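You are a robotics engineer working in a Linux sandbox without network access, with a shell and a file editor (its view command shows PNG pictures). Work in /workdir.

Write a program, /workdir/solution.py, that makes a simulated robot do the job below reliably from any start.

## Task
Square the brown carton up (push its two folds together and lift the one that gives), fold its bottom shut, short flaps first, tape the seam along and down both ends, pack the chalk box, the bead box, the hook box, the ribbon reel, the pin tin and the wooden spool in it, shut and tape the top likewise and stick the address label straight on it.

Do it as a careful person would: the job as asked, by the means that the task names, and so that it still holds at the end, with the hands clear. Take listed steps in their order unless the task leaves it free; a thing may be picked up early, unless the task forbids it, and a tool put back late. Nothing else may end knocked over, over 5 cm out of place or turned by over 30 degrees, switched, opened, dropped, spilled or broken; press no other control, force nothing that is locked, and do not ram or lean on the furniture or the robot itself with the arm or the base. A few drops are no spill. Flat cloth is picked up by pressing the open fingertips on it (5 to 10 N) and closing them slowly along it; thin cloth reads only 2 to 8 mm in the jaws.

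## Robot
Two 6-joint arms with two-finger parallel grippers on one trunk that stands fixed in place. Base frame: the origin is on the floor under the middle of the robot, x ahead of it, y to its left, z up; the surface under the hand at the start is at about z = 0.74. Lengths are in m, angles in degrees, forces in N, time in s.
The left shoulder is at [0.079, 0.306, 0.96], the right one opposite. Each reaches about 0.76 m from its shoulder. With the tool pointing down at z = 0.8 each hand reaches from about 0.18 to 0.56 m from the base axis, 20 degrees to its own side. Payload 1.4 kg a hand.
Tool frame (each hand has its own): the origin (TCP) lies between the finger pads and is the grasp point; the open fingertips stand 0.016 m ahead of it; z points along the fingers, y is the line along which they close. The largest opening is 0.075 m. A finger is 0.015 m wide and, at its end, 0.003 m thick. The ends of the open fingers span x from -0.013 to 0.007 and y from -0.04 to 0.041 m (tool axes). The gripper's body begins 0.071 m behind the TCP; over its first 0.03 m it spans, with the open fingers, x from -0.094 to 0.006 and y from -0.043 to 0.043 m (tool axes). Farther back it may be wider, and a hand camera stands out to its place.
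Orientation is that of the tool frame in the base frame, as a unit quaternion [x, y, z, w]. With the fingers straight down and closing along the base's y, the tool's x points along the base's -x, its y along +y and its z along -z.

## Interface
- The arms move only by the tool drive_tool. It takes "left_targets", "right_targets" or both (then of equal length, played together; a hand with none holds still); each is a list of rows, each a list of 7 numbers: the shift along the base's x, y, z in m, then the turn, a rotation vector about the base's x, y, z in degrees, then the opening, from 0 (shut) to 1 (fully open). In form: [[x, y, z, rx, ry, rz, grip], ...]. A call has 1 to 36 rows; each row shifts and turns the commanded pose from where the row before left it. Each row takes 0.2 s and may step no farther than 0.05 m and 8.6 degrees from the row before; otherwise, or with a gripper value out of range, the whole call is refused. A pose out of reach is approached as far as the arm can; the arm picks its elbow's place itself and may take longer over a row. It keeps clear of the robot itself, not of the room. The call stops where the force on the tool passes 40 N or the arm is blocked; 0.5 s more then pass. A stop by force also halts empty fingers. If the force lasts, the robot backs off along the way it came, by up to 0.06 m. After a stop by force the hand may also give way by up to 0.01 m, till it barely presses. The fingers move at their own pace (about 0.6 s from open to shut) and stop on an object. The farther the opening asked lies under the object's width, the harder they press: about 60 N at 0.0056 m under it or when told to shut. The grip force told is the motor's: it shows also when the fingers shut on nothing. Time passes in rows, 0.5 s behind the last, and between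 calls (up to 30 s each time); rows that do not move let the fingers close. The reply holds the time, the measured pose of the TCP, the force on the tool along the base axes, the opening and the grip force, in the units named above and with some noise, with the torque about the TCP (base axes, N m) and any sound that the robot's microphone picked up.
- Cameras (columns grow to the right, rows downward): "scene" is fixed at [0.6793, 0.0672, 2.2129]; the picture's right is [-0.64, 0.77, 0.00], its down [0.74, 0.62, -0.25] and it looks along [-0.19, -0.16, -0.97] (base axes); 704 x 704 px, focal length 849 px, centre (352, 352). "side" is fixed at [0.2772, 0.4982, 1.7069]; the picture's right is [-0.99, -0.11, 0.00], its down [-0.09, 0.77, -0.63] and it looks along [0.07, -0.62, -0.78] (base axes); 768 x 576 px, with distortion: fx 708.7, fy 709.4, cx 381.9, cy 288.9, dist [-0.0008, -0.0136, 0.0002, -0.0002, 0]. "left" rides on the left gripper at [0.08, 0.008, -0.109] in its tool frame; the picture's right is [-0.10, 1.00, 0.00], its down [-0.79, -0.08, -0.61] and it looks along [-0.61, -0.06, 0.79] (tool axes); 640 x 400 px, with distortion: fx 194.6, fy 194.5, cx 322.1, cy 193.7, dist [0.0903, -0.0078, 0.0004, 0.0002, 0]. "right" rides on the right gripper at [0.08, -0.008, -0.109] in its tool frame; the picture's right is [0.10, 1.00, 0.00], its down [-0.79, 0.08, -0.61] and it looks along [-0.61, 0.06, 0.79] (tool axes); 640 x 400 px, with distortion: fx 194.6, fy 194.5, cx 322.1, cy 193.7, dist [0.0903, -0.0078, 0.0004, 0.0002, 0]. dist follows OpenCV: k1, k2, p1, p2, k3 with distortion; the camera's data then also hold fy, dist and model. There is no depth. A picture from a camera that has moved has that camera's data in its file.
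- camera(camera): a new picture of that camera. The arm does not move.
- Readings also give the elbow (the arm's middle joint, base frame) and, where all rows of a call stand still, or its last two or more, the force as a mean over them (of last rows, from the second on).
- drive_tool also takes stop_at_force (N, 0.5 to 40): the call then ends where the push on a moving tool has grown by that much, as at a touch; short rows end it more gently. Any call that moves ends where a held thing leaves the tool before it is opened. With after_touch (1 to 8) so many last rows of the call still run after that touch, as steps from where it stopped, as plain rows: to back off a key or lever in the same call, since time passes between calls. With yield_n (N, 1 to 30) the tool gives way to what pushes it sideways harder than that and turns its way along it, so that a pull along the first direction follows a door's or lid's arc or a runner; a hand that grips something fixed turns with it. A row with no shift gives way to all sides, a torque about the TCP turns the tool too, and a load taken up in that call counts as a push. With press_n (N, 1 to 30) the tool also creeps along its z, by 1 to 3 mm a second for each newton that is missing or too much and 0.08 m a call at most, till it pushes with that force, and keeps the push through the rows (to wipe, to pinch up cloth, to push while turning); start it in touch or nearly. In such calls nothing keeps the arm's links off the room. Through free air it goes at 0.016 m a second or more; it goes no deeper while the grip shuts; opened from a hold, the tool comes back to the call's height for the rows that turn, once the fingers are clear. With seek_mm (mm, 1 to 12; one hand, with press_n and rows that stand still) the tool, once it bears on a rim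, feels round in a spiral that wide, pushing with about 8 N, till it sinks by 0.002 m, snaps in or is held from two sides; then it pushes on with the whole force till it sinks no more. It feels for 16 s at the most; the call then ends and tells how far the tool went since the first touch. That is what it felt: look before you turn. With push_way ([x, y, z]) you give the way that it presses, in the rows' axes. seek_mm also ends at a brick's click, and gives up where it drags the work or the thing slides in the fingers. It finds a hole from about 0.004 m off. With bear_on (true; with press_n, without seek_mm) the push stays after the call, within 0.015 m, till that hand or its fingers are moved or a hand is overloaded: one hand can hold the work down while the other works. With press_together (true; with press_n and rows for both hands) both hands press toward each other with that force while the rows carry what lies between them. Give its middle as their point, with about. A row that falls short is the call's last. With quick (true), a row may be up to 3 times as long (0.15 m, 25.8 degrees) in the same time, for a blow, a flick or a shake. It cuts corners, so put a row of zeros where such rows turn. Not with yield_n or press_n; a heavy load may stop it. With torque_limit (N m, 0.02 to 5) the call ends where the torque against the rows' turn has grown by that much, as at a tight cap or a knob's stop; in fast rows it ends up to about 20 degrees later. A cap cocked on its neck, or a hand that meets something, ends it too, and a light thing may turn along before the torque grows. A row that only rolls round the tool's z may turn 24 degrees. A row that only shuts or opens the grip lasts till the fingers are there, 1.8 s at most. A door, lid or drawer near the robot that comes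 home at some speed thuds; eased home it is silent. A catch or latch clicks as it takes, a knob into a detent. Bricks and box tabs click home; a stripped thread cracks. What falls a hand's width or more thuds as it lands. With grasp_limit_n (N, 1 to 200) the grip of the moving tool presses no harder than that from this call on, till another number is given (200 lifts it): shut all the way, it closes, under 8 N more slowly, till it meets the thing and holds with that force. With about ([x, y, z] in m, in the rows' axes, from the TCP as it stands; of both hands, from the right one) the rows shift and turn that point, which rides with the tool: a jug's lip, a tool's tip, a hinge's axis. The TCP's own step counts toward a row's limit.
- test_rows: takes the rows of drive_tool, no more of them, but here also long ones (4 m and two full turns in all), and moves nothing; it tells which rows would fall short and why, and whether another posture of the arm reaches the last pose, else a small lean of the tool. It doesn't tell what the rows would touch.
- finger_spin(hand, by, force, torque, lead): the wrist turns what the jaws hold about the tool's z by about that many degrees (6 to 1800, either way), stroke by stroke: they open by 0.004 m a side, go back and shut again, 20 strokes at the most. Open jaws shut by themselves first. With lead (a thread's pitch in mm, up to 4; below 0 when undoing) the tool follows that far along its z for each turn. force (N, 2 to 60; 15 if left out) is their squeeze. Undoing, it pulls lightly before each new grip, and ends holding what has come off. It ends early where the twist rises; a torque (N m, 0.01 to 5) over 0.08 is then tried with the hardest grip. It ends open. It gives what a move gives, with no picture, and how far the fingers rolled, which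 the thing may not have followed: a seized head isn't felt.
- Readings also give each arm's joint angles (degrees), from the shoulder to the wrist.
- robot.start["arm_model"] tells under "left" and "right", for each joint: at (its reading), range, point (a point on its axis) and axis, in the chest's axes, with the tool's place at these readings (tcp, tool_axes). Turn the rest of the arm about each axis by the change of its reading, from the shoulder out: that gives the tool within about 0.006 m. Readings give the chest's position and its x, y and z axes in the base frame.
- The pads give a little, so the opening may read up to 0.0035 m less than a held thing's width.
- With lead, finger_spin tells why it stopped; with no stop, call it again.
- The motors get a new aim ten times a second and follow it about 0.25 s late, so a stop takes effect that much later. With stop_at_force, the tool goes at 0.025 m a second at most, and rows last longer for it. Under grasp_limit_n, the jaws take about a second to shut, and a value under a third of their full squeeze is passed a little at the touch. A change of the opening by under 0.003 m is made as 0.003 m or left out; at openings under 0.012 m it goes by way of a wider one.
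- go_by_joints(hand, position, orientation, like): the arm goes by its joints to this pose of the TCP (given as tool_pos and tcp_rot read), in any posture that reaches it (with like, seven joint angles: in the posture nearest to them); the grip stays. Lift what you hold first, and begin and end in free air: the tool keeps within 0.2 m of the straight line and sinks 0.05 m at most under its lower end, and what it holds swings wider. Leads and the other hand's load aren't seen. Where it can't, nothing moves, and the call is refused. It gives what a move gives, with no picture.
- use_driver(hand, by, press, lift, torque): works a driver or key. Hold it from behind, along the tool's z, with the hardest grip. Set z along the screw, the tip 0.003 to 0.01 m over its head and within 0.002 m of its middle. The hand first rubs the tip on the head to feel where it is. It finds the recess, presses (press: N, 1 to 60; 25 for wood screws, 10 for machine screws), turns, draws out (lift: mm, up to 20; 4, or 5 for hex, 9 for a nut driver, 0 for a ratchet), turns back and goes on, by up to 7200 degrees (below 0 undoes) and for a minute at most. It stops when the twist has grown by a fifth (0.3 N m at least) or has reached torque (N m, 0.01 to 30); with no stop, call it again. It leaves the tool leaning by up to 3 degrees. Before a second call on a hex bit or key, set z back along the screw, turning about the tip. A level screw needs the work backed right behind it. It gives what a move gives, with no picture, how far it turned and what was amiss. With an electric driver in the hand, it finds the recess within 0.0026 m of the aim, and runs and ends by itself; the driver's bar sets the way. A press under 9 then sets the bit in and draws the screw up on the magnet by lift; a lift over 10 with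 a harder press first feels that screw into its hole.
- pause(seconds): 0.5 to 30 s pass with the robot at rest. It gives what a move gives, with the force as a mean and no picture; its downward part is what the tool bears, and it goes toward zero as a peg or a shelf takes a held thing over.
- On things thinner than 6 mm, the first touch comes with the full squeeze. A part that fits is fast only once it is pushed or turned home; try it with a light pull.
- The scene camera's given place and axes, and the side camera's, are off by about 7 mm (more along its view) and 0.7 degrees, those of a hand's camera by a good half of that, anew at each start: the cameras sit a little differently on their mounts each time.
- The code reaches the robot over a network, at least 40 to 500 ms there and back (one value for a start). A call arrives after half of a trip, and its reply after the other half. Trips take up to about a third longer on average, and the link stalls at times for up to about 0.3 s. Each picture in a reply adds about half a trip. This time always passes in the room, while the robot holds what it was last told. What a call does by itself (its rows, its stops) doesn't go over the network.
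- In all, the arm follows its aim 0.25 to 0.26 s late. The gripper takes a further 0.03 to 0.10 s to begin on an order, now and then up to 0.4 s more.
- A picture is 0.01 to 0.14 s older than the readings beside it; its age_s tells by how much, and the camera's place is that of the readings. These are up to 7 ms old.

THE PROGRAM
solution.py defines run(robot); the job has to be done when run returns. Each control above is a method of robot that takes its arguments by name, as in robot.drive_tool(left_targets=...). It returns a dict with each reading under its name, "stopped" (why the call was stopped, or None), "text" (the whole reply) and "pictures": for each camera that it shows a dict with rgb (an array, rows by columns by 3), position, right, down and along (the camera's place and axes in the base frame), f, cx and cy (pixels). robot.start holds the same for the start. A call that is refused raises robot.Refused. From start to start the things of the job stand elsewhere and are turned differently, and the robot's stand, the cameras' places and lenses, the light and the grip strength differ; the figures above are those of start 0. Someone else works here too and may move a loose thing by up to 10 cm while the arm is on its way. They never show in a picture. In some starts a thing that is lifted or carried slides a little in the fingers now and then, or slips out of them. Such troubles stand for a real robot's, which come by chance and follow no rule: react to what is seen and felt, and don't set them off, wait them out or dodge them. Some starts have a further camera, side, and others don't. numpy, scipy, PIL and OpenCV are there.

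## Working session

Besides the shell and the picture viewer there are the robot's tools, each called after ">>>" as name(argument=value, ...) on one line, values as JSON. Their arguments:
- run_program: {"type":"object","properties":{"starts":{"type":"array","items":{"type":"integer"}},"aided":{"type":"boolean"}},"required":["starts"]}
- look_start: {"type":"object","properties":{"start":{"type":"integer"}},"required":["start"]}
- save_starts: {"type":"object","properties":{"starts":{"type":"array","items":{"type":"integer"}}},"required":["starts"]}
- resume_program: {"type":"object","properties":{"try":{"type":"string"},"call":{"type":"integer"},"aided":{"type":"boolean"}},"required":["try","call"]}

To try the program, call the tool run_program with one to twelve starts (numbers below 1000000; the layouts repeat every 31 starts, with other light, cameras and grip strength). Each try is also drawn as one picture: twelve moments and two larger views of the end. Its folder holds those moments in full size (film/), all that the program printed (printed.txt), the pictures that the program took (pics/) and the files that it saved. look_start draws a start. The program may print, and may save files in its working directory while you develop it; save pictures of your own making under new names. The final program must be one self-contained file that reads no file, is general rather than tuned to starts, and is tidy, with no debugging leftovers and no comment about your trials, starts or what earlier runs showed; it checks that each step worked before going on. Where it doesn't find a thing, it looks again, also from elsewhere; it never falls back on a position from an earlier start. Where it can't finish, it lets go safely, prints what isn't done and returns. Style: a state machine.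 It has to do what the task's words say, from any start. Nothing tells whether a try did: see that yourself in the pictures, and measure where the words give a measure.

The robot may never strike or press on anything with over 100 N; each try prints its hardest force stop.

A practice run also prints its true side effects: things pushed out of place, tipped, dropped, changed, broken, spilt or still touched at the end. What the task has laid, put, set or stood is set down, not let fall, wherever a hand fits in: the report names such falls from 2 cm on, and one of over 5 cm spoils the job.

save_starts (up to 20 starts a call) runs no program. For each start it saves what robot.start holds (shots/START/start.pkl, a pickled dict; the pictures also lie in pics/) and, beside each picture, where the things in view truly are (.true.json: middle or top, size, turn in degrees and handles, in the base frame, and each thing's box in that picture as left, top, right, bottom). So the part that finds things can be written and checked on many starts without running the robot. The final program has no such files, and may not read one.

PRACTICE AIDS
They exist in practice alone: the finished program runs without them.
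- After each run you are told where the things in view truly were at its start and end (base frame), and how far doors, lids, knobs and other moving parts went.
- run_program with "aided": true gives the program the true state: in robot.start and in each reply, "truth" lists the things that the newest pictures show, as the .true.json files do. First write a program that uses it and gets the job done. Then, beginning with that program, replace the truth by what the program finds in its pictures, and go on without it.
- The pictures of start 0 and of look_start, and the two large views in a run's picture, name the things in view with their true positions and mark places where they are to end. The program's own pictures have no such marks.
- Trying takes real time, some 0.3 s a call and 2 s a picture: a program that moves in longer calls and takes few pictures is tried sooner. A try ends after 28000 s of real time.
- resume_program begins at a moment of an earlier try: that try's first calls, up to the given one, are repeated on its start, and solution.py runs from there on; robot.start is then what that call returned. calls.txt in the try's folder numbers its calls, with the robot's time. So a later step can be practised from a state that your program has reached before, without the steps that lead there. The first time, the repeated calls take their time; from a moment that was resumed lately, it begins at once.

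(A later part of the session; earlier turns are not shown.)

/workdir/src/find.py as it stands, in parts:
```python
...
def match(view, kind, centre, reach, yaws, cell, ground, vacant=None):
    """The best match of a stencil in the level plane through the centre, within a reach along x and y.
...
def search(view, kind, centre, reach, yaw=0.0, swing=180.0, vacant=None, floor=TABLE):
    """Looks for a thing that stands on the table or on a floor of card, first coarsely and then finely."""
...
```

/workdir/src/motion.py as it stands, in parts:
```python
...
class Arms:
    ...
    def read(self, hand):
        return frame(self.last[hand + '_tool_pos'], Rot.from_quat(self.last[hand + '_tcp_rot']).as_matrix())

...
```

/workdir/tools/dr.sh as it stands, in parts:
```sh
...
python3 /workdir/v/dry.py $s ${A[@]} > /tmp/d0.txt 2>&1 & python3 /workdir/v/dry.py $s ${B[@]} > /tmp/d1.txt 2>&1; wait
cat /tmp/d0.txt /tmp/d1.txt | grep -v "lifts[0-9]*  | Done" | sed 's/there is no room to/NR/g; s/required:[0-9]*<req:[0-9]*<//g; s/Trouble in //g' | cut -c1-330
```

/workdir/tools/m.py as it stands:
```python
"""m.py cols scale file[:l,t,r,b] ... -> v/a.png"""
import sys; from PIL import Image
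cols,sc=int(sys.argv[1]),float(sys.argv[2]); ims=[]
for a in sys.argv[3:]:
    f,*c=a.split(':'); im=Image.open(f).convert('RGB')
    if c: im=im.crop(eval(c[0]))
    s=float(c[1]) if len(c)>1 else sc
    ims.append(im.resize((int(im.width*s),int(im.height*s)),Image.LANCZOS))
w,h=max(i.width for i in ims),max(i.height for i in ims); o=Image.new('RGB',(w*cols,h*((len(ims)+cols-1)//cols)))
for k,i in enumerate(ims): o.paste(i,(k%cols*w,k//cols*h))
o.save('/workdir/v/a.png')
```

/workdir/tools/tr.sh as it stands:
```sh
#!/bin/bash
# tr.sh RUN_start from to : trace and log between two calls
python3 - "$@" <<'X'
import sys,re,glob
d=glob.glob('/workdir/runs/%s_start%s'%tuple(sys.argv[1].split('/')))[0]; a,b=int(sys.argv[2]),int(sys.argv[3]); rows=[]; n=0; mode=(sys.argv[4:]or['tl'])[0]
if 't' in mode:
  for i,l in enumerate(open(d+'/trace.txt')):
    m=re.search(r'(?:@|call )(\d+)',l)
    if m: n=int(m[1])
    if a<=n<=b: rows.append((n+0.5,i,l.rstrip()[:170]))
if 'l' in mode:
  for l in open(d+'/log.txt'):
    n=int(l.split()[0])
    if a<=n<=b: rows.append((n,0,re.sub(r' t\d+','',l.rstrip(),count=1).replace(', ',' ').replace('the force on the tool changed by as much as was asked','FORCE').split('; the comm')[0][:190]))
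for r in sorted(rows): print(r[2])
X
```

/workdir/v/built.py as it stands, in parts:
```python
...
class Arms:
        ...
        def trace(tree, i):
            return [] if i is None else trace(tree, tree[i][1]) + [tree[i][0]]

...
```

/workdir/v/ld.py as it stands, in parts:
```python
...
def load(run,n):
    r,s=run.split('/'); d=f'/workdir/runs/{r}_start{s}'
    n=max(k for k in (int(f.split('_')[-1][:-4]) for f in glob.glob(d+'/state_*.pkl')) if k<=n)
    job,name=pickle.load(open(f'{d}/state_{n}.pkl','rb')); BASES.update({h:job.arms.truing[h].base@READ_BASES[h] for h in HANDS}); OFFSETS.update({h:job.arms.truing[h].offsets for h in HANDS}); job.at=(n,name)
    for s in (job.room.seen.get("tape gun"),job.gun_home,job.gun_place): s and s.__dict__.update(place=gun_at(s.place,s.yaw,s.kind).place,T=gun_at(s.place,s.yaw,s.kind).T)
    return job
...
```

View /workdir/runs/109_start84/film.png

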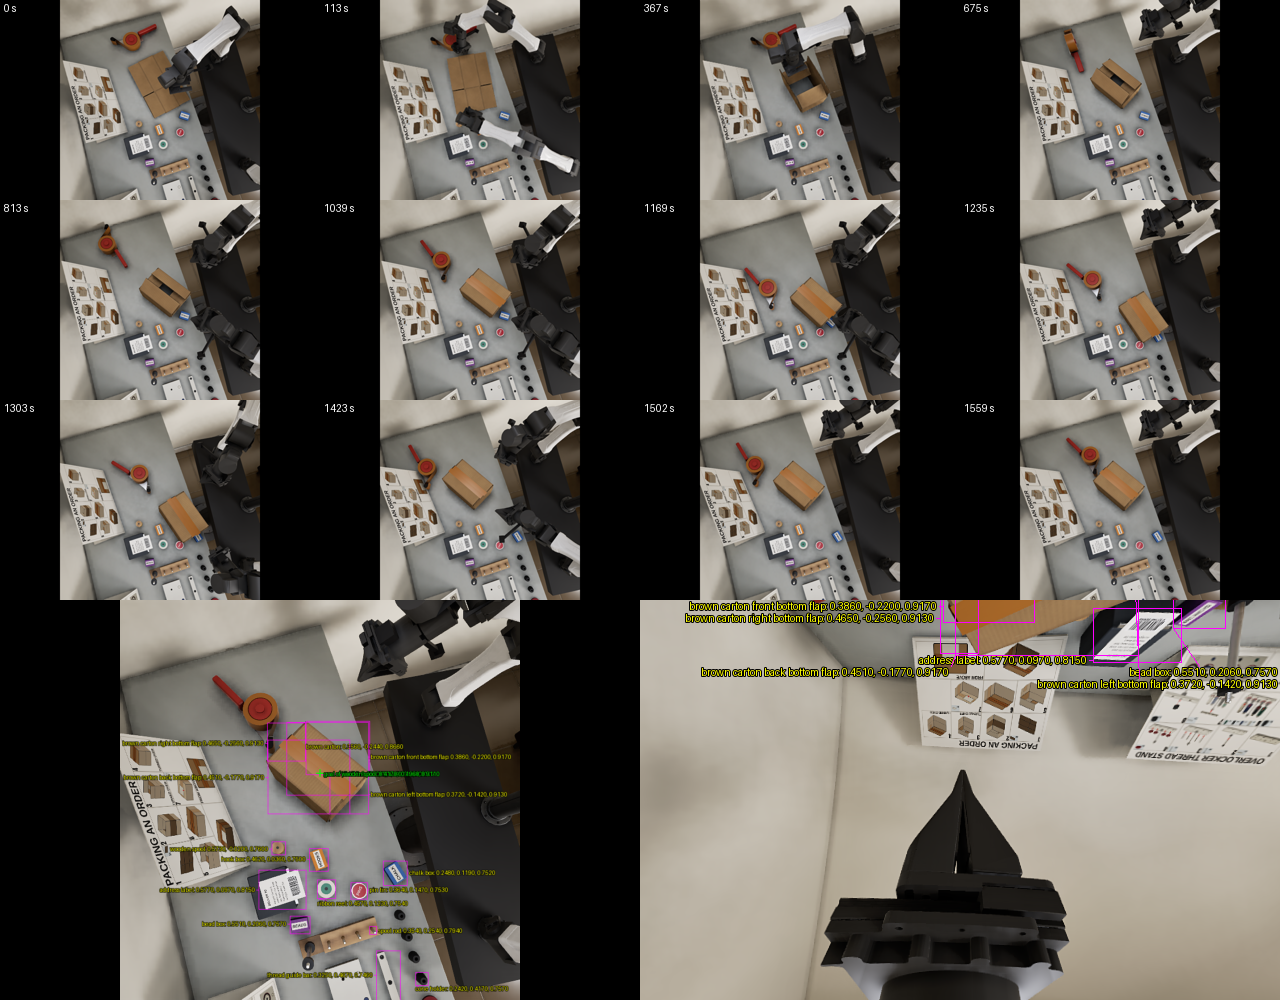

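```bash
cd /workdir && cat src/job3.py
```

```text
from job2 import *


# ---------------------------------------------------------------- working with the tape gun

ROLL_FORCE, CLEAR = 6.5, END + ROLLER_RADIUS


class Taper(Folder):
    """The moves with the tape gun."""

    def lift_gun(self, hold):
        arms, width = self.arms, np.abs(hold[:3, 1]) @ GUN_PARTS[0][1].half * 2
        opening = OPEN if 'tape gun' in self.fallen else width + 0.034
        T = lying_gun(self.approach('right', 'tape gun', lambda seen: over_gun(seen, hold, self.around('tape gun'))[1], opening)) @ hold
        arms.line('right', backed(T, 0.05), T, step=0.012)
        if arms.lag('right') > 0.01:
            raise Trouble('the fingers do not get down beside the handle of the tape gun')
        arms.grip('right', 0, grasp_limit_n=200)
        if abs(arms.width('right') - width) > 0.006:
            raise Trouble('the fingers missed the handle of the tape gun')
        PEEK(self, 'right')
        self.gun_place = self.room.seen.pop('tape gun')
        self.hold, arms.load['right'] = hold, gun_load(hold)
        arms.weight['right'] = GUN_WEIGHT, apply(inv(hold), GUN_MIDDLE)
        arms.shift('right', 0.05 * UP, step=0.008)
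        PEEK(self, 'right')

    def lay_gun(self, spot, *lean):
        arms, (leaning, resting) = self.arms, landing(spot, self.hold, *lean)
        self.go('right', shifted(leaning, 0.05 * UP), step=0.025)
        arms.line('right', shifted(leaning, 0.002 * UP), step=0.007)
        PEEK(self, 'right')
        arms.weight['right'], arms.load['right'], self.hold = (0.0, TIP), NO_LOAD, None
        self.room.seen['tape gun'] = spot
        arms.line('right', leaning)
        if any(lean):
            arms.line('right', resting, step=0.004, opening=arms.width('right') + 0.01)
        elif spot.kind == 'tape gun':
            self.fallen.discard(spot.kind)
        self.let_go('right', 0.046, 0.06)

    def move_gun(self, goal):
        """Takes the gun a step toward the goal. If it cannot be taken, the carton makes room or the gun is dragged."""
        seen, blocks = self.room.seen['tape gun'], self.around('tape gun')
        margin, step = plan_gun_move(seen, goal, self.room, blocks)
        if margin > 0.5:
            TRACE('move gun', seen.kind, seen.place, seen.yaw, step[1].kind, step[1].place, step[1].yaw, step[2:])
            self.lift_gun(step[0])
            self.lay_gun(*step[1:])
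            if step[1] is goal:
                return
        elif away := clear_of_gun(self.carton, seen, self.room):
            self.fallen.add('tape gun')
            self.shift_carton(away)
        else:
            TRACE('drag', seen.kind, seen.place, seen.yaw)
            self.fallen.add('tape gun')
            self.drag(*self.required(plan_gun_drag(seen, goal, self.room, blocks), 'take the tape gun'), 8)
        self.park()
        self.note('tape gun')

    def roll(self, *spots, step=0.006):
        """Takes the roller through spots: along the seam, above the top, the gun's slope, and its push along and down.

        Returns where it has got to: along, across and above."""
        C, path = self.carton, []
        for along, up, slope, push, down in spots:
            G = working_gun(C, along, up, slope)
            pushes = [(push * C.e - down * UP, apply(G, ROLLER))]
            path.append(loaded('right', G @ self.hold, pushes))
        heard = len(self.arms.sounds)  # dev
        self.arms.line('right', *path, step=step)
        G = self.arms.pose('right', pushes) @ inv(self.hold)
        TRACE('roll', vec(*spots[-1]), (apply(G, ROLLER) - C.top) @ C.T[:3, :3], round(math.degrees(math.atan2(-G[2, 0], G[:3, 0] @ C.e))), self.arms.sounds[heard:])
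        return (apply(G, ROLLER) - C.top) @ C.T[:3, :3]

    def strips(self):
        """For each strip of tape since this was last asked, how often it was heard coming off the roll."""
        heard, self.arms.sounds = ''.join(self.arms.sounds), []
        return [part.count('rip') for part in heard.split('snap')]

    def hold_down(self, T, point, force):
        """Lowers the left hand to T and presses down there with a point of it. Returns how far above that stays."""
        pushes = [(-force * UP, apply(T, point))]
        self.arms.line('left', T, loaded('left', T, pushes), step=0.007)
        TRACE('hold', apply(self.arms.pose('left', pushes), point) - apply(T, point), self.arms.force('left'))
        return (apply(self.arms.pose('left', pushes), point) - apply(T, point))[2]

    def roll_on_end(self, side, slope, heights):
        """Rolls over an end wall through some heights, and pushes harder till the tape is heard. Returns the strips."""
        for force in ROLL_FORCE + (vec(0, 2.5, 5) if side > 0 else vec(0.5, 2.5)):
            self.roll((side * CLEAR, heights[0], slope, -side * force, 0))
            if 'rip' in self.arms.sounds:
                break
        for up in heights[1:]:
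            self.roll((side * CLEAR, up, slope, -side * force, -side))
        return self.strips()

    def tape_seam(self):
        arms, C, blocks = self.arms, self.carton, self.room.blocks()
        paddle = self.required(plan_paddle(C, blocks), 'hold the flaps down')
        self.go('right', working_gun(C, 0.155, -0.055, 88) @ self.hold, step=0.025)
        arms.travel('left', shifted(paddle_pose(C, paddle), 0.085 * UP), self.around(), 0)
        C = self.unmoved(loose(0.004, 1.5, 1, 3, 4))
        above = self.hold_down(paddle_pose(C, paddle), PALM_SIDE, 22)
        self.carton = C.but(L=90, R=90, N=88, F=88)
        C = self.locate(loose(0.006, 2, 1, 0, 4), (), ['left'])
        if above > 0.004 or min(C.flaps.values()) < 66:
            raise Trouble('the long flaps do not go down')
        self.strips()
        self.roll((CLEAR, -0.046, 88, 0, 0))
        first = self.roll_on_end(1, 88, (-0.046, -0.036, -0.024, -0.008))
        self.roll((CLEAR, -0.004, 88, -1, -1))
        for up in (0.02, 0.027):
            if self.roll((CLEAR, up - 0.004, 88, 0, -1), (0.112, up + 0.004, 88, 0, 0), (0.098, up, 88, 0, 0))[0] < 0.103:
                break
        raised = self.roll((0.096, 0.014, 88, 0, ROLL_FORCE))[2] - 0.0125
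        self.hold = shifted(self.hold, (-0.7 * np.clip(raised, -0.006, 0.012), 0, 0))
        self.roll((0.05, 0.014, 88, -1, ROLL_FORCE))
        begun = self.strips()
        PEEK(self, 'left')
        steady = steady_pose(C, self.required(plan_steady(C, blocks), 'hold the carton'))
        arms.line('left', paddle_pose(C, paddle), shifted(paddle_pose(C, paddle), 0.04 * UP), step=0.01)
        if first[-1] < 2 or len(begun) > 1 or not begun[0]:
            raise Trouble('the tape has not taken hold')
        arms.travel('left', shifted(steady, 0.035 * UP), self.around())
        self.hold_down(shifted(steady, 0.004 * UP), TIP, 16)
        for along, slope in ((0, 78), (-0.04, 60), (-0.075, 52), (-0.104, 46)):
            self.roll((along, 0.014, slope, -1, ROLL_FORCE))
        top = self.strips()
        PEEK(self)
        self.roll((-0.106, 0.014, 45, -1, 0), (-CLEAR - 0.002, 0.014, 40, -1, 0), (-CLEAR - 0.002, -0.002, 38, 0, 1))
        last = self.roll_on_end(-1, 38, (-0.007, -0.015, -0.024, -0.033, -0.042))
        PEEK(self, 'left')
        self.roll((-CLEAR, -0.042, 38, 1, 1), (-CLEAR, -0.054, 42, 1, 1))
        for slope in range(46, 75, 4):
            if len(last) == 1 and 'snap' not in arms.sounds:
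                self.roll((-CLEAR, -0.054, slope, 2, 1))
        self.roll((-0.15, -0.05, 60, 0, 0), (-0.16, 0.05, 65, 0, 0), step=0.012)
        self.roll((-0.02, 0.08, 70, 0, 0), step=0.02)
        arms.line('left', steady, shifted(steady, 0.045 * UP), step=0.01)
        TRACE('rips', first, begun, top, last)
        if len(top) > 1 or top[0] < 4 or last[0] < 2:
            raise Trouble('the tape does not run along the whole seam and down both ends')
```

```bash
cd /workdir && tools/tr.sh 109/84 499 645 t | grep -v "see@\|peek@" | cut -c1-200 | head -70; grep -h "left the tool" runs/109_start84/log.txt | cut -c1-260
```

```text
   at call 499 run:168<travel:226<go:56<tape_seam:103<tape:161
  fit@507 slr (0.398 -0.155 -53) sk92 L92 R86 N83 F86 sup0.26 n202 | [ 53 -72   0] y-54.0 t90 sk88 bB90 fB90 lB90 lT1 rB91
  fit@507 slr (0.398 -0.155 -53) sk91 L90 R90 N83 F87 sup0.26 n204 | [ 53 -72   0] y-54.0 t90 sk88 bB90 fB90 lB90 lT1 rB91
  fit@507 slr (0.350 -0.089 -54) sk88 L85 R84 N88 F88 sup0.65 n435 | [1 0 0] y-54.0 t90 sk88 bB90 fB90 lB90 lT1 rB91
  fit@507 slr (0.349 -0.089 -54) sk88 L84 R93 N89 F89 sup0.63 n421 | [ 1 -1  0] y-54.0 t90 sk88 bB90 fB90 lB90 lT1 rB91
== take_gun call 509 t1159 cpu86
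    drag tape gun [ 0.6873 -0.3427  0.769 ] 120.9004
== take_gun call 516 t1191 cpu91
    carry {'left': (10, 55, -90), 'right': (35, 55, -90)}
  fit@521 slr (0.349 -0.089 -54) sk88 L85 R84 N88 F88 sup0.71 n537 | [ 0 -1  0] y-54.0 t90 sk88 bB90 fB90 lB90 lT1 rB91 rT1
  fit@529 slr (0.328 -0.005 -67) sk88 L83 R85 N91 F91 sup0.71 n467 | [ 0 -2  0] y-67.0 t90 sk88 bB90 fB90 lB90 rB91
== take_gun call 532 t1235 cpu98
    drag tape gun [ 0.6633 -0.3727  0.769 ] 128.9345
== take_gun call 538 t1256 cpu103
    move gun tape gun [ 0.6203 -0.3897  0.769 ] 135.6013 tape gun [ 0.3916 -0.5869  0.769 ] 30 ()
Trouble in take_gun: stopped in row 1 (right hand): the held thing left the tool; the commanded pose is now the measured one
   at call 546 run:168<travel:226<go:56<lay_gun:31<move_gun:50<take_gun:153
  fit@555 slr (0.328 -0.005 -67) sk88 L82 R86 N91 F91 sup0.76 n485 | [ 0 -2  0] y-67.0 t90 sk88 bB90 fB90 lB90 rB91
== take_gun call 557 t1294 cpu111
    move gun tape gun [ 0.6271 -0.3867  0.769 ] 137.895 tape gun [ 0.3916 -0.5869  0.769 ] 30 ()
== take_gun call 570 t1333 cpu114
    goal [ 0.475 -0.22   0.866] -52.0
    carry {'left': (10, 55, -90), 'right': (70, 55, -90)}
  fit@575 slr (0.327 -0.005 -67) sk88 L82 R86 N91 F91 sup0.67 n400 | [ 0 -2  0] y-67.0 t90 sk88 bB90 fB90 lB90 lT1 rB91
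  fit@584 slr (0.475 -0.220 -52) sk87 L85 R85 N89 F90 sup0.81 n560 | [ 0 -1  0] y-53.0 t90 sk88 bB90 fB90 lB90 lT1 rB91
== take_gun call 584 t1372 cpu115
== tape call 591 t1391 cpu116
Trouble in tape: stopped in row 27 (right hand): the held thing left the tool; the commanded pose is now the measured one
   at call 592 run:168<travel:226<go:56<tape_seam:103<tape:161
  fit@601 slr (0.476 -0.220 -52) sk87 L85 R86 N89 F90 sup0.77 n543 | [1 0 0] y-53.0 t90 sk88 bB90 fB90 lB90 lT1 rB91
  fit@601 slr (0.476 -0.220 -52) sk87 L90 R89 N89 F90 sup0.78 n539 | [1 0 0] y-53.0 t90 sk88 bB90 fB90 lB90 lT1 rB91
== take_gun call 603 t1420 cpu123
    drag tape gun [ 0.7737 -0.5078  0.769 ] 110.4843
== take_gun call 610 t1453 cpu129
    carry {'left': (10, 55, -90), 'right': (70, 55, -90)}
  fit@615 slr (0.475 -0.220 -52) sk87 L90 R89 N89 F90 sup0.80 n502 | [ 1 -1  0] y-53.0 t90 sk88 bB90 fB90 lB90 lT1 rB91 rT1
  fit@623 slr (0.419 -0.200 -52) sk87 L91 R88 N89 F88 sup0.83 n551 | [ 0 -1  0] y-52.0 t90 sk88 bB90 fB90 lB90 lT1 rB91
== take_gun call 626 t1502 cpu136
    drag tape gun [ 0.7227 -0.5148  0.769 ] 111.3917
== take_gun call 632 t1524 cpu141
    drag tape gun [ 0.6707 -0.5268  0.769 ] 112.2108
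Not done: shutting and taping the bottom, packing the chalk box, packing the bead box, packing the hook box, packing the ribbon reel, packing the pin tin, packing the woo
END call 644 t1557 cpu147 mem245 [0.356, -0.244, 0.866] y-52.0 t90 bB90 fB90 lB90 rB91
360 t789 lift_gun:26<move_gun:49 R7 [0.6244, -0.4381, 0.8224] F[-0.6, -0.3, -0.3] w0.0000 stopped in row 7 (right hand): the held thing left the tool; the commanded pose is now the measured one
454 t1020 go:56<tape_seam:103 R36 [0.4913, -0.4904, 0.9426] F[-0.3, 1.0, -1.0] w0.0000 stopped in row 17 (right hand): the held thing left the tool; the commanded pose is now the measured one
499 t1145 go:56<tape_seam:103 R36 [0.531, -0.3373, 1.0396] F[1.5, -1.0, 0.5] w0.0000 stopped in row 35 (right hand): the held thing left the tool; the commanded pose is now the measured one
546 t1278 go:56<lay_gun:31 R21 [0.5712, -0.3518, 0.8183] F[2.0, -0.1, -0.2] w0.0000 stopped in row 1 (right hand): the held thing left the tool; the commanded pose is now the measured one
592 t1398 go:56<tape_seam:103 R36 [0.5863, -0.5077, 1.0131] F[2.0, -1.1, 1.3] w0.0000 stopped in row 27 (right hand): the held thing left the tool; the commanded pose is now the measured one
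```

```bash
cd /workdir && for d in runs/09[5-9]_* runs/10[0-9]_*; do [ -f $d/log.txt ] || continue; g=$(grep -c "lift_gun:2[5-9]\|lift_gun:3[0-9]" $d/log.txt); n=$(grep "left the tool" $d/log.txt | grep -v squeeze | awk '{print $1":"$3}' | sed 's/:[0-9]*</</; s/:[0-9]*$//' | tr '\n' ' '); [ -n "$n" ] && echo "$(basename $d) calls $(wc -l < $d/log.txt) gunlifts $g : $n"; done
```

```text
095_start13 calls 665 gunlifts 0 : 634:go<put_item 
096_start13 calls 136 gunlifts 0 : 113:lift_item<run 
096_start19 calls 137 gunlifts 0 : 136:lift_item<run 
099_start1 calls 468 gunlifts 0 : 37:lift_item<clear_bench 
099_start5 calls 223 gunlifts 0 : 255:go<tape_seam 
101_start37 calls 671 gunlifts 0 : 278:lift_gun<move_gun 
101_start45 calls 630 gunlifts 0 : 394:go<put_item 580:lift_item<fetch 825:go<tape_seam 
102_start5 calls 53 gunlifts 0 : 255:go<tape_seam 
107_start64 calls 743 gunlifts 5 : 411:go<lay_gun 
107_start76 calls 591 gunlifts 5 : 34:lift_item<clear_bench 730:lift_gun<move_gun 
108_start81 calls 542 gunlifts 5 : 722:go<tape_seam 
108_start84 calls 219 gunlifts 1 : 277:roll<roll_on_end 
108_start86 calls 653 gunlifts 5 : 258:lift_gun<move_gun 
108_start90 calls 661 gunlifts 4 : 434:go<put_item 455:lift_item<fetch 
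108_start92 calls 645 gunlifts 4 : 417:lift_item<fetch 
109_start84 calls 224 gunlifts 9 : 360:lift_gun<move_gun 454:go<tape_seam 499:go<tape_seam 546:go<lay_gun 592:go<tape_seam 
```

```bash
cd /workdir && cat v/ld.py; cat > v/gf.py <<'X'
import sys,glob,pickle,re,os
sys.path.insert(0,'/workdir/src')
def stream(p):
    f=open(p,'rb')
    while True:
        try: yield pickle.load(f)
        except EOFError: return
for d in sorted(glob.glob('runs/10[1-9]_*')):
    if not os.path.exists(d+'/calls.pkl'): continue
    log={int(l.split()[0]):l for l in open(d+'/log.txt')}
    F=[];T=0;drops=0;tp=None;Ti=0;di=0
    for n,k,kw,r in stream(d+'/calls.pkl'):
        l=log.get(n,'')
        if 'roll' in l and 'left the tool' not in l: F.append(r['right_grasp_force'])
        w=l.split()[2]
        if tp is not None:
            dt=0.2*max(len(kw.get('right_targets',[])),len(kw.get('left_targets',[])))+0.5
            if re.search('tape_seam|lay_gun|roll|lift_gun',w) and r['right_grasp_force']>20: T+=r['time_s']-tp; drops+='left the tool' in l
        tp=r['time_s']
    if F: print(d[5:],'grip %.0f'%(sum(F)/len(F)),'held %.0f s'%T,'drops',drops)
X
python3 v/gf.py
```

```text
import sys,pickle,glob,time; sys.path.insert(0,'/workdir/src'); sys.path.insert(0,'/workdir/v')
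from job import *
np.set_printoptions(precision=3,suppress=True,linewidth=200)
def load(run,n):
    r,s=run.split('/'); d=f'/workdir/runs/{r}_start{s}'
    n=max(k for k in (int(f.split('_')[-1][:-4]) for f in glob.glob(d+'/state_*.pkl')) if k<=n)
    job,name=pickle.load(open(f'{d}/state_{n}.pkl','rb')); BASES.update({h:job.arms.truing[h].base@READ_BASES[h] for h in HANDS}); OFFSETS.update({h:job.arms.truing[h].offsets for h in HANDS}); job.at=(n,name)
    for s in (job.room.seen.get("tape gun"),job.gun_home,job.gun_place): s and s.__dict__.update(place=gun_at(s.place,s.yaw,s.kind).place,T=gun_at(s.place,s.yaw,s.kind).T)
    return job
def stream(p):
    f=open(p,'rb')
    while True:
        try: yield pickle.load(f)
        except EOFError: return
101_start31 grip 60 held 240 s drops 0
101_start32 grip 58 held 257 s drops 0
101_start37 grip 53 held 229 s drops 1
101_start42 grip 51 held 314 s drops 0
101_start43 grip 50 held 248 s drops 0
101_start45 grip 50 held 115 s drops 1
107_start64 grip 59 held 225 s drops 1
107_start66 grip 57 held 218 s drops 0
107_start67 grip 56 held 112 s drops 0
107_start69 grip 51 held 221 s drops 0
107_start74 grip 50 held 239 s drops 0
107_start76 grip 50 held 254 s drops 1
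107_start77 grip 55 held 283 s drops 0
107_start78 grip 53 held 365 s drops 0
107_start79 grip 57 held 232 s drops 0
108_start81 grip 58 held 148 s drops 1
108_start82 grip 57 held 228 s drops 0
108_start83 grip 51 held 215 s drops 0
108_start84 grip 53 held 37 s drops 1
108_start85 grip 58 held 205 s drops 0
108_start86 grip 52 held 235 s drops 1
108_start88 grip 57 held 213 s drops 0
108_start90 grip 53 held 227 s drops 0
108_start91 grip 55 held 117 s drops 0
108_start92 grip 57 held 236 s drops 0
109_start84 grip 53 held 201 s drops 5
```

```bash
cd /workdir && cat tools/pic.py | head -20; python3 tools/pic.py 109/84 359 390 453 498 545 591; tools/tr.sh 109/84 445 455 l | cut -c1-250;  tools/tr.sh 109/84 538 547 tl | cut -c1-250
```

```text
"""pic.py RUN/START CALL... -> paths of the pictures taken at (or last before) these calls"""
import sys,glob
def pic(run,call):
    d='/workdir/runs/%s_start%s'%tuple(run.split('/'))
    P=[p for p in sorted(glob.glob(d+'/pics/*.png'),key=lambda p:int(p.split('/')[-1].split('_')[0])) if '/000_' not in p]
    C=[int(l.split()[0]) for l in open(d+'/calls.txt') if 'camera' in l and l[0].isdigit()]
    C=C[len(C)-len(P):]
    return [p for p,c in zip(P,C) if c<=call][-1]
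if __name__=='__main__': print(*[pic(sys.argv[1],int(c)) for c in sys.argv[2:]])
/workdir/runs/109_start84/pics/403_right.png /workdir/runs/109_start84/pics/435_right.png /workdir/runs/109_start84/pics/499_right.png /workdir/runs/109_start84/pics/544_right.png /workdir/runs/109_start84/pics/592_right.png /workdir/runs/109_start84/pics/638_right.png
447 go:56<approach:126 R33 [0.4643 -0.5384 0.8569] F[-1.9 1.6 0.3] w0.0559
449 lift_gun:16<take_gun:155 R12 [0.4228 -0.5633 0.7659] F[-0.8 1.7 0.9] w0.0559
450 lift_gun:19<take_gun:155 R1 [0.4235 -0.5639 0.7666] F[-1.3 0.4 1.7] w0.0218
452 lift_gun:26<take_gun:155 R7 [0.4249 -0.5645 0.8163] F[0.4 0.8 -4.7] w0.0218
454 go:56<tape_seam:103 R36 [0.4913 -0.4904 0.9426] F[-0.3 1.0 -1.0] w0.0000 stopped in row 17 (right hand): the held thing left the tool
455 free_hands:256<regroup:277 L4 [0.2997 0.0283 1.0527] F[-1.3 0.3 -1.1] w0.0000
  see@538 tape gun scene 0.94 [3 7] 0
  see@538 tape gun on its roll scene 0.51 None None
  see@538 tape gun on its roller scene 0.42 None None
  see@538 tape gun upside down scene 0.48 None None
== take_gun call 538 t1256 cpu103
    move gun tape gun [ 0.6203 -0.3897  0.769 ] 135.6013 tape gun [ 0.3916 -0.5869  0.769 ] 30 ()
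539 go:56<approach:126 R13 [0.4967 -0.2697 0.8696] F[-3.5 0.1 -0.2] w0.0750
  see@540 tape gun right 0.92 [1 6] 2
  see@540 tape gun on its roll right 0.33 None None
  see@540 tape gun on its roller right 0.28 None None
  see@540 tape gun upside down right 0.42 None None
541 lift_gun:16<move_gun:49 R15 [0.5821 -0.3517 0.7753] F[0.5 0.4 1.0] w0.0750
542 lift_gun:19<move_gun:49 R1 [0.5819 -0.3506 0.7727] F[-3.0 -0.7 -0.2] w0.0218
  peek@543 [ 0 -2  0] y-67.0 t90
544 lift_gun:26<move_gun:49 R7 [0.5733 -0.3496 0.8167] F[1.1 0.4 -0.9] w0.0251
  peek@545 [ 0 -2  0] y-67.0 t90 sk88 gun err(uvw) [-15  -9 -45] y136.0 t0 | est y137 t1
Trouble in take_gun: stopped in row 1 (right hand): the held thing left the tool; the commanded pose is now the measured one
546 go:56<lay_gun:31 R21 [0.5712 -0.3518 0.8183] F[2.0 -0.1 -0.2] w0.0000 stopped in row 1 (right hand): the held thing left the tool
   at call 546 run:168<travel:226<go:56<lay_gun:31<move_gun:50<take_gun:153
547 free_hands:256<regroup:277 L4 [0.3219 0.4278 1.0887] F[-0.6 -0.5 -1.2] w0.0000
```

```bash
cd /workdir && python3 tools/m.py 3 0.65 $(python3 tools/pic.py 109/84 359 390 453 498 545 591)
```

```text
(no output)
```

View /workdir/v/a.png

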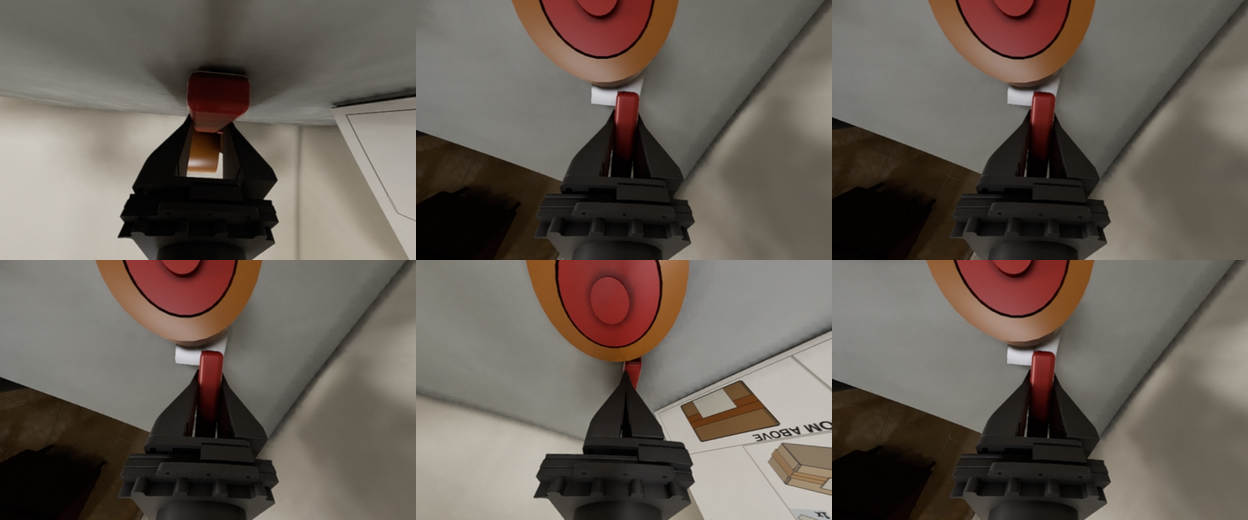

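```bash
cd /workdir && cat > v/lastend.py <<'X'
import sys,glob,re,numpy as np
for d in sorted(glob.glob(sys.argv[1])):
    try: L=open(d+'/trace.txt').read().split('\n')
    except: continue
    out=None
    for l in L:
        m=re.match(r'\s+roll \[(.*?)\] \[(.*?)\] (-?\d+) \[(.*)\]',l)
        if m:
            c=np.array(m[1].split(),float); g=np.array(m[2].split(),float)
            s=m[4].replace("'rip'",'R').replace("'snap'",'S').replace(', ','')
            if abs(c[0]+0.104)<1e-4: out=['top %.0f %.0f%s'%(g[0]*1e3,g[2]*1e3,s)]
            elif out is not None and c[1]>-0.05 and c[0]<-0.12 and c[1]<0: out.append('%.0f/%.0fN:%.0f,%.0f%s'%(c[1]*1e3,c[3],g[0]*1e3+127,g[2]*1e3,s))
        m=re.search(r'gun err\(uvw\) (\[.*?\])',l)
        if m and out is not None: out.append(re.sub(' +',' ',m[1]))
        if 'rips' in l and out: print(d[5:].replace('_start','/'),' '.join(out),l.split('] ')[-1]); out=None
X
python3 v/lastend.py 'runs/10[0-9]_*'
```

```text
101/31 top -107 10R [-2 7 -2] -12/0N:-10,-20 -12/6N:-3,-18R -22/6N:-4,-27R -32/6N:-3,-37 -42/6N:-4,-47R [-3 2 -3] [3]
101/31 top -103 8R [0 7 1] -12/0N:-6,-21 -12/6N:-4,-23R -22/6N:-4,-32R -32/6N:-4,-43 -42/6N:-4,-52R [-2 1 -1] [3]
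101/32 top -105 13R [-1 4 -1] -12/0N:-9,-20 -12/6N:-0,-19R -22/6N:-1,-28R -32/6N:-1,-37 -42/6N:-0,-47R [-4 -2 -3] [3]
101/32 top -104 12R [ 1 4 -2] -12/0N:-9,-21 -12/6N:-4,-21R -22/6N:-4,-29R -32/6N:-5,-40 -42/6N:-4,-48R [-2 -3 -4] [3]
101/37 top -106 10R [-1 7 0] -12/0N:-11,-18 -12/6N:-2,-17R -22/6N:-2,-24 -32/6N:-3,-35R -42/6N:-3,-45 [-3 1 -1] [2]
101/37 top -103 9R [-1 6 -4] -12/0N:-4,-12 -12/6N:-1,-12R -22/6N:-1,-21 -32/6N:-1,-32R -42/6N:-0,-42 [-4 0 -5] [2]
101/42 top -104 13R [ 0 6 -2] -12/0N:-14,-21 -12/6N:-3,-17R -22/6N:-4,-26R -32/6N:-4,-36 -42/6N:-4,-47R [-1 0 -3] [3]
101/42 top -105 11RR [2 6 2] -12/0N:-10,-21 -12/6N:-3,-20R -22/6N:-3,-28R -32/6N:-4,-39 -42/6N:-4,-49R [ 0 -1 1] [3]
101/43 top -106 12RR [-2 4 -4] -12/0N:-12,-19 -12/6N:-5,-20R -22/6N:-4,-28R -32/6N:-4,-38 -42/6N:-5,-49R [-3 0 -5] [3]
101/43 top -107 10RR [ 0 5 -1] -12/0N:-10,-19 -12/6N:-5,-20R -22/6N:-5,-29R -32/6N:-5,-38 -42/6N:-5,-49R [-3 -1 -1] [3]
101/45 top -109 10R [-2 6 -3] -12/0N:-11,-19 -12/6N:-3,-16R -22/6N:-3,-26R -32/6N:-4,-36 -42/6N:-3,-46R [-4 0 -3] [3]
107/64 top -110 7R [-5 7 0] -12/0N:-11,-16 -12/6N:-2,-15R -22/6N:-2,-25 -32/6N:-2,-36R -42/6N:-3,-45 [-8 4 -1] [2]
107/64 top -109 6R [-3 7 3] -12/0N:-11,-20 -12/6N:-2,-19R -22/6N:-2,-28 -32/6N:-2,-39R -42/6N:-2,-49 [-7 3 2] [2]
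107/66 top -105 10R [-2 6 -2] -12/0N:-10,-19 -12/6N:-1,-18R -22/6N:-2,-26R -32/6N:-2,-36 -42/6N:-2,-46R [-4 1 -3] [3]
107/66 top -107 9R [-1 5 -2] -12/0N:-10,-18 -12/6N:-1,-18R -22/6N:-2,-28R -32/6N:-1,-37 -42/6N:-2,-46R [-3 0 -3] [3]
107/67 top -107 11R [-3 5 -3] -12/0N:-9,-19 -12/6N:-3,-17R -22/6N:-3,-27R -32/6N:-3,-36 -42/6N:-3,-46R [-5 0 -4] [3]
107/69 top -110 7R [-4 7 -3] -12/0N:-11,-18 -12/6N:-6,-22R -22/6N:-6,-31 -32/6N:-6,-41R -42/6N:-7,-51 [-8 5 -6] [2]
107/69 top -122 -4R [-4 3 -2] -12/0N:-12,-21 -12/6N:-5,-23R -22/6N:-6,-32 -32/6N:-6,-42R -42/6N:-6,-52 [-9 5 -6] [2]
107/74 top -108 9R [-5 4 0] -12/0N:-12,-19 -12/6N:-2,-17R -22/6N:-2,-26 -32/6N:-2,-36R -42/6N:-2,-46 [-7 0 -1] [2]
107/74 top -108 8R [-3 4 1] -12/0N:-12,-20 -12/6N:-3,-20R -22/6N:-3,-29R -32/6N:-3,-39 -42/6N:-4,-49R [-6 0 0] [3]
107/76 top -106 9RR [-3 6 -2] -12/0N:-10,-19 -12/6N:-5,-19R -22/6N:-6,-28R -32/6N:-5,-38 -42/6N:-5,-48R [-5 1 -3] [3]
107/76 top -109 8R [ 0 6 -1] -12/0N:-14,-20 -12/6N:-3,-20R -22/6N:-4,-29R -32/6N:-3,-39 -42/6N:-4,-48R [-3 1 -2] [3]
107/77 top -105 10RR [-4 5 -2] -12/0N:-10,-20 -12/6N:-5,-19R -22/6N:-5,-28R -32/6N:-5,-37 -42/6N:-5,-48R [-6 -1 -3] [3]
107/77 top -103 10RR [0 5 2] -12/0N:-10,-22 -12/6N:-7,-23R -22/6N:-7,-32R -32/6N:-7,-43 -42/6N:-7,-54R [-2 -2 2] [3]
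107/78 top -107 11R [-4 3 0] -12/0N:-10,-19 -12/6N:-3,-19R -22/6N:-4,-28R -32/6N:-4,-38 -42/6N:-4,-49R [-6 -1 -3] [3]
107/78 top -106 9R [-2 4 4] -12/0N:-11,-24 -12/6N:0,-22 -22/6N:-0,-31 -32/6N:-1,-41R -42/6N:-1,-51 [-5 -2 2] [1]
107/79 top -108 9R [-5 3 -1] -12/0N:-12,-21 -12/6N:-2,-18R -22/6N:-2,-26 -32/6N:-3,-36R -42/6N:-3,-48R [-7 -1 -1] [3]
107/79 top -109 8R [-4 4 -1] -12/0N:-11,-19 -12/6N:-3,-19R -22/6N:-3,-27 -32/6N:-3,-38R -42/6N:-4,-48R [-5 0 -1] [3]
108/81 top -109 10R [-2 5 -4] -12/0N:-12,-17 -14/8N:1,-15R -22/8N:1,-24 -32/8N:1,-33R -42/8N:1,-44 [-5 0 -5] [2]
108/82 top -107 11RR [-2 3 0] -12/0N:-11,-20 -14/8N:-5,-21R -22/8N:-4,-27R -32/8N:-4,-37 -42/8N:-4,-48R [-5 -1 -3] [3]
108/82 top -113 7R [ 3 -9 0] -12/0N:-13,-20 -14/8N:-1,-19R -22/8N:-0,-28R -32/8N:-1,-38 -42/8N:-1,-48 [-4 -2 -3] [2]
108/83 top -108 10R [-3 5 1] -12/0N:-13,-18 -14/8N:-3,-17R -22/8N:-2,-24 -32/8N:-2,-34R -42/8N:-2,-45R [-5 -1 1] [3]
108/83 top -106 8R [-1 4 3] -12/0N:-12,-21 -14/8N:-3,-20R -22/8N:-3,-28R -32/8N:-4,-39 -42/8N:-4,-48R [-3 -1 3] [3]
108/85 top -109 10R [-2 5 -3] -12/0N:-13,-19 -14/8N:-5,-18R -22/8N:-5,-28R -32/8N:-5,-36 -42/8N:-5,-47R [-3 -1 -4] [3]
108/85 top -108 9R [-1 4 -2] -12/0N:-13,-18 -14/8N:-6,-20R -22/8N:-6,-27R -32/8N:-6,-38 -42/8N:-6,-48R [-3 -1 -3] [3]
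108/86 top -122 -3R [-1 2 0] -12/0N:-12,-19 -14/8N:-1,-18R -22/8N:-0,-27 -32/8N:-0,-36R -42/8N:-1,-47 [-5 2 -2] [2]
108/86 top -109 10R [ 0 7 -2] -12/0N:-12,-18 -14/8N:-5,-20R -22/8N:-4,-28R -32/8N:-4,-38 -42/8N:-4,-49R [-3 2 -3] [3]
108/88 top -106 10R [-3 5 0] -12/0N:-10,-19 -14/8N:-4,-17R -22/8N:-4,-27R -32/8N:-4,-36 -42/8N:-4,-49R [-7 -1 -1] [3]
108/88 top -104 10R [-1 6 4] -12/0N:-10,-28 -14/8N:-2,-25 -14/10N:-0,-24 -14/12N:26,-14 -22/12N:28,-22 -32/12N:29,-30 -42/12N:31,-39 [-3 -1 4] [0]
108/90 top -109 10R [-4 5 -1] -12/0N:-10,-18 -14/8N:-2,-18R -22/8N:-2,-26 -32/8N:-2,-37R -42/8N:-2,-46 [-6 1 -2] [2]
108/90 top -105 8R [-3 5 0] -12/0N:-7,-19 -14/8N:-1,-22R -22/8N:-1,-30R -32/8N:-1,-40 -42/8N:-2,-50R [-5 -1 -1] [3]
108/91 top -107 12R [-3 2 -4] -12/0N:-11,-18 -14/8N:-0,-16R -22/8N:0,-24 -32/8N:0,-34R -42/8N:-0,-45R [-5 -3 -4] [3]
108/92 top -109 10RR [-3 7 -1] -12/0N:-12,-20 -14/8N:-1,-16R -22/8N:-1,-24 -32/8N:-0,-35R -42/8N:-0,-46R [-5 1 -3] [3]
108/92 top -106 9R [ 0 7 -2] -12/0N:-11,-20 -14/8N:-2,-17R -22/8N:-1,-26R -32/8N:-1,-37 -42/8N:-1,-48R [-3 -1 -3] [3]
109/84 top -107 12R [-2 3 -4] -2/0N:-9,-8 -7/7N:1,-1 -7/9N:52,29S -15/9N:54,20 -24/9N:53,11 -33/9N:54,3 -42/9N:60,1 [-2 2 -3] [0, 0]
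```

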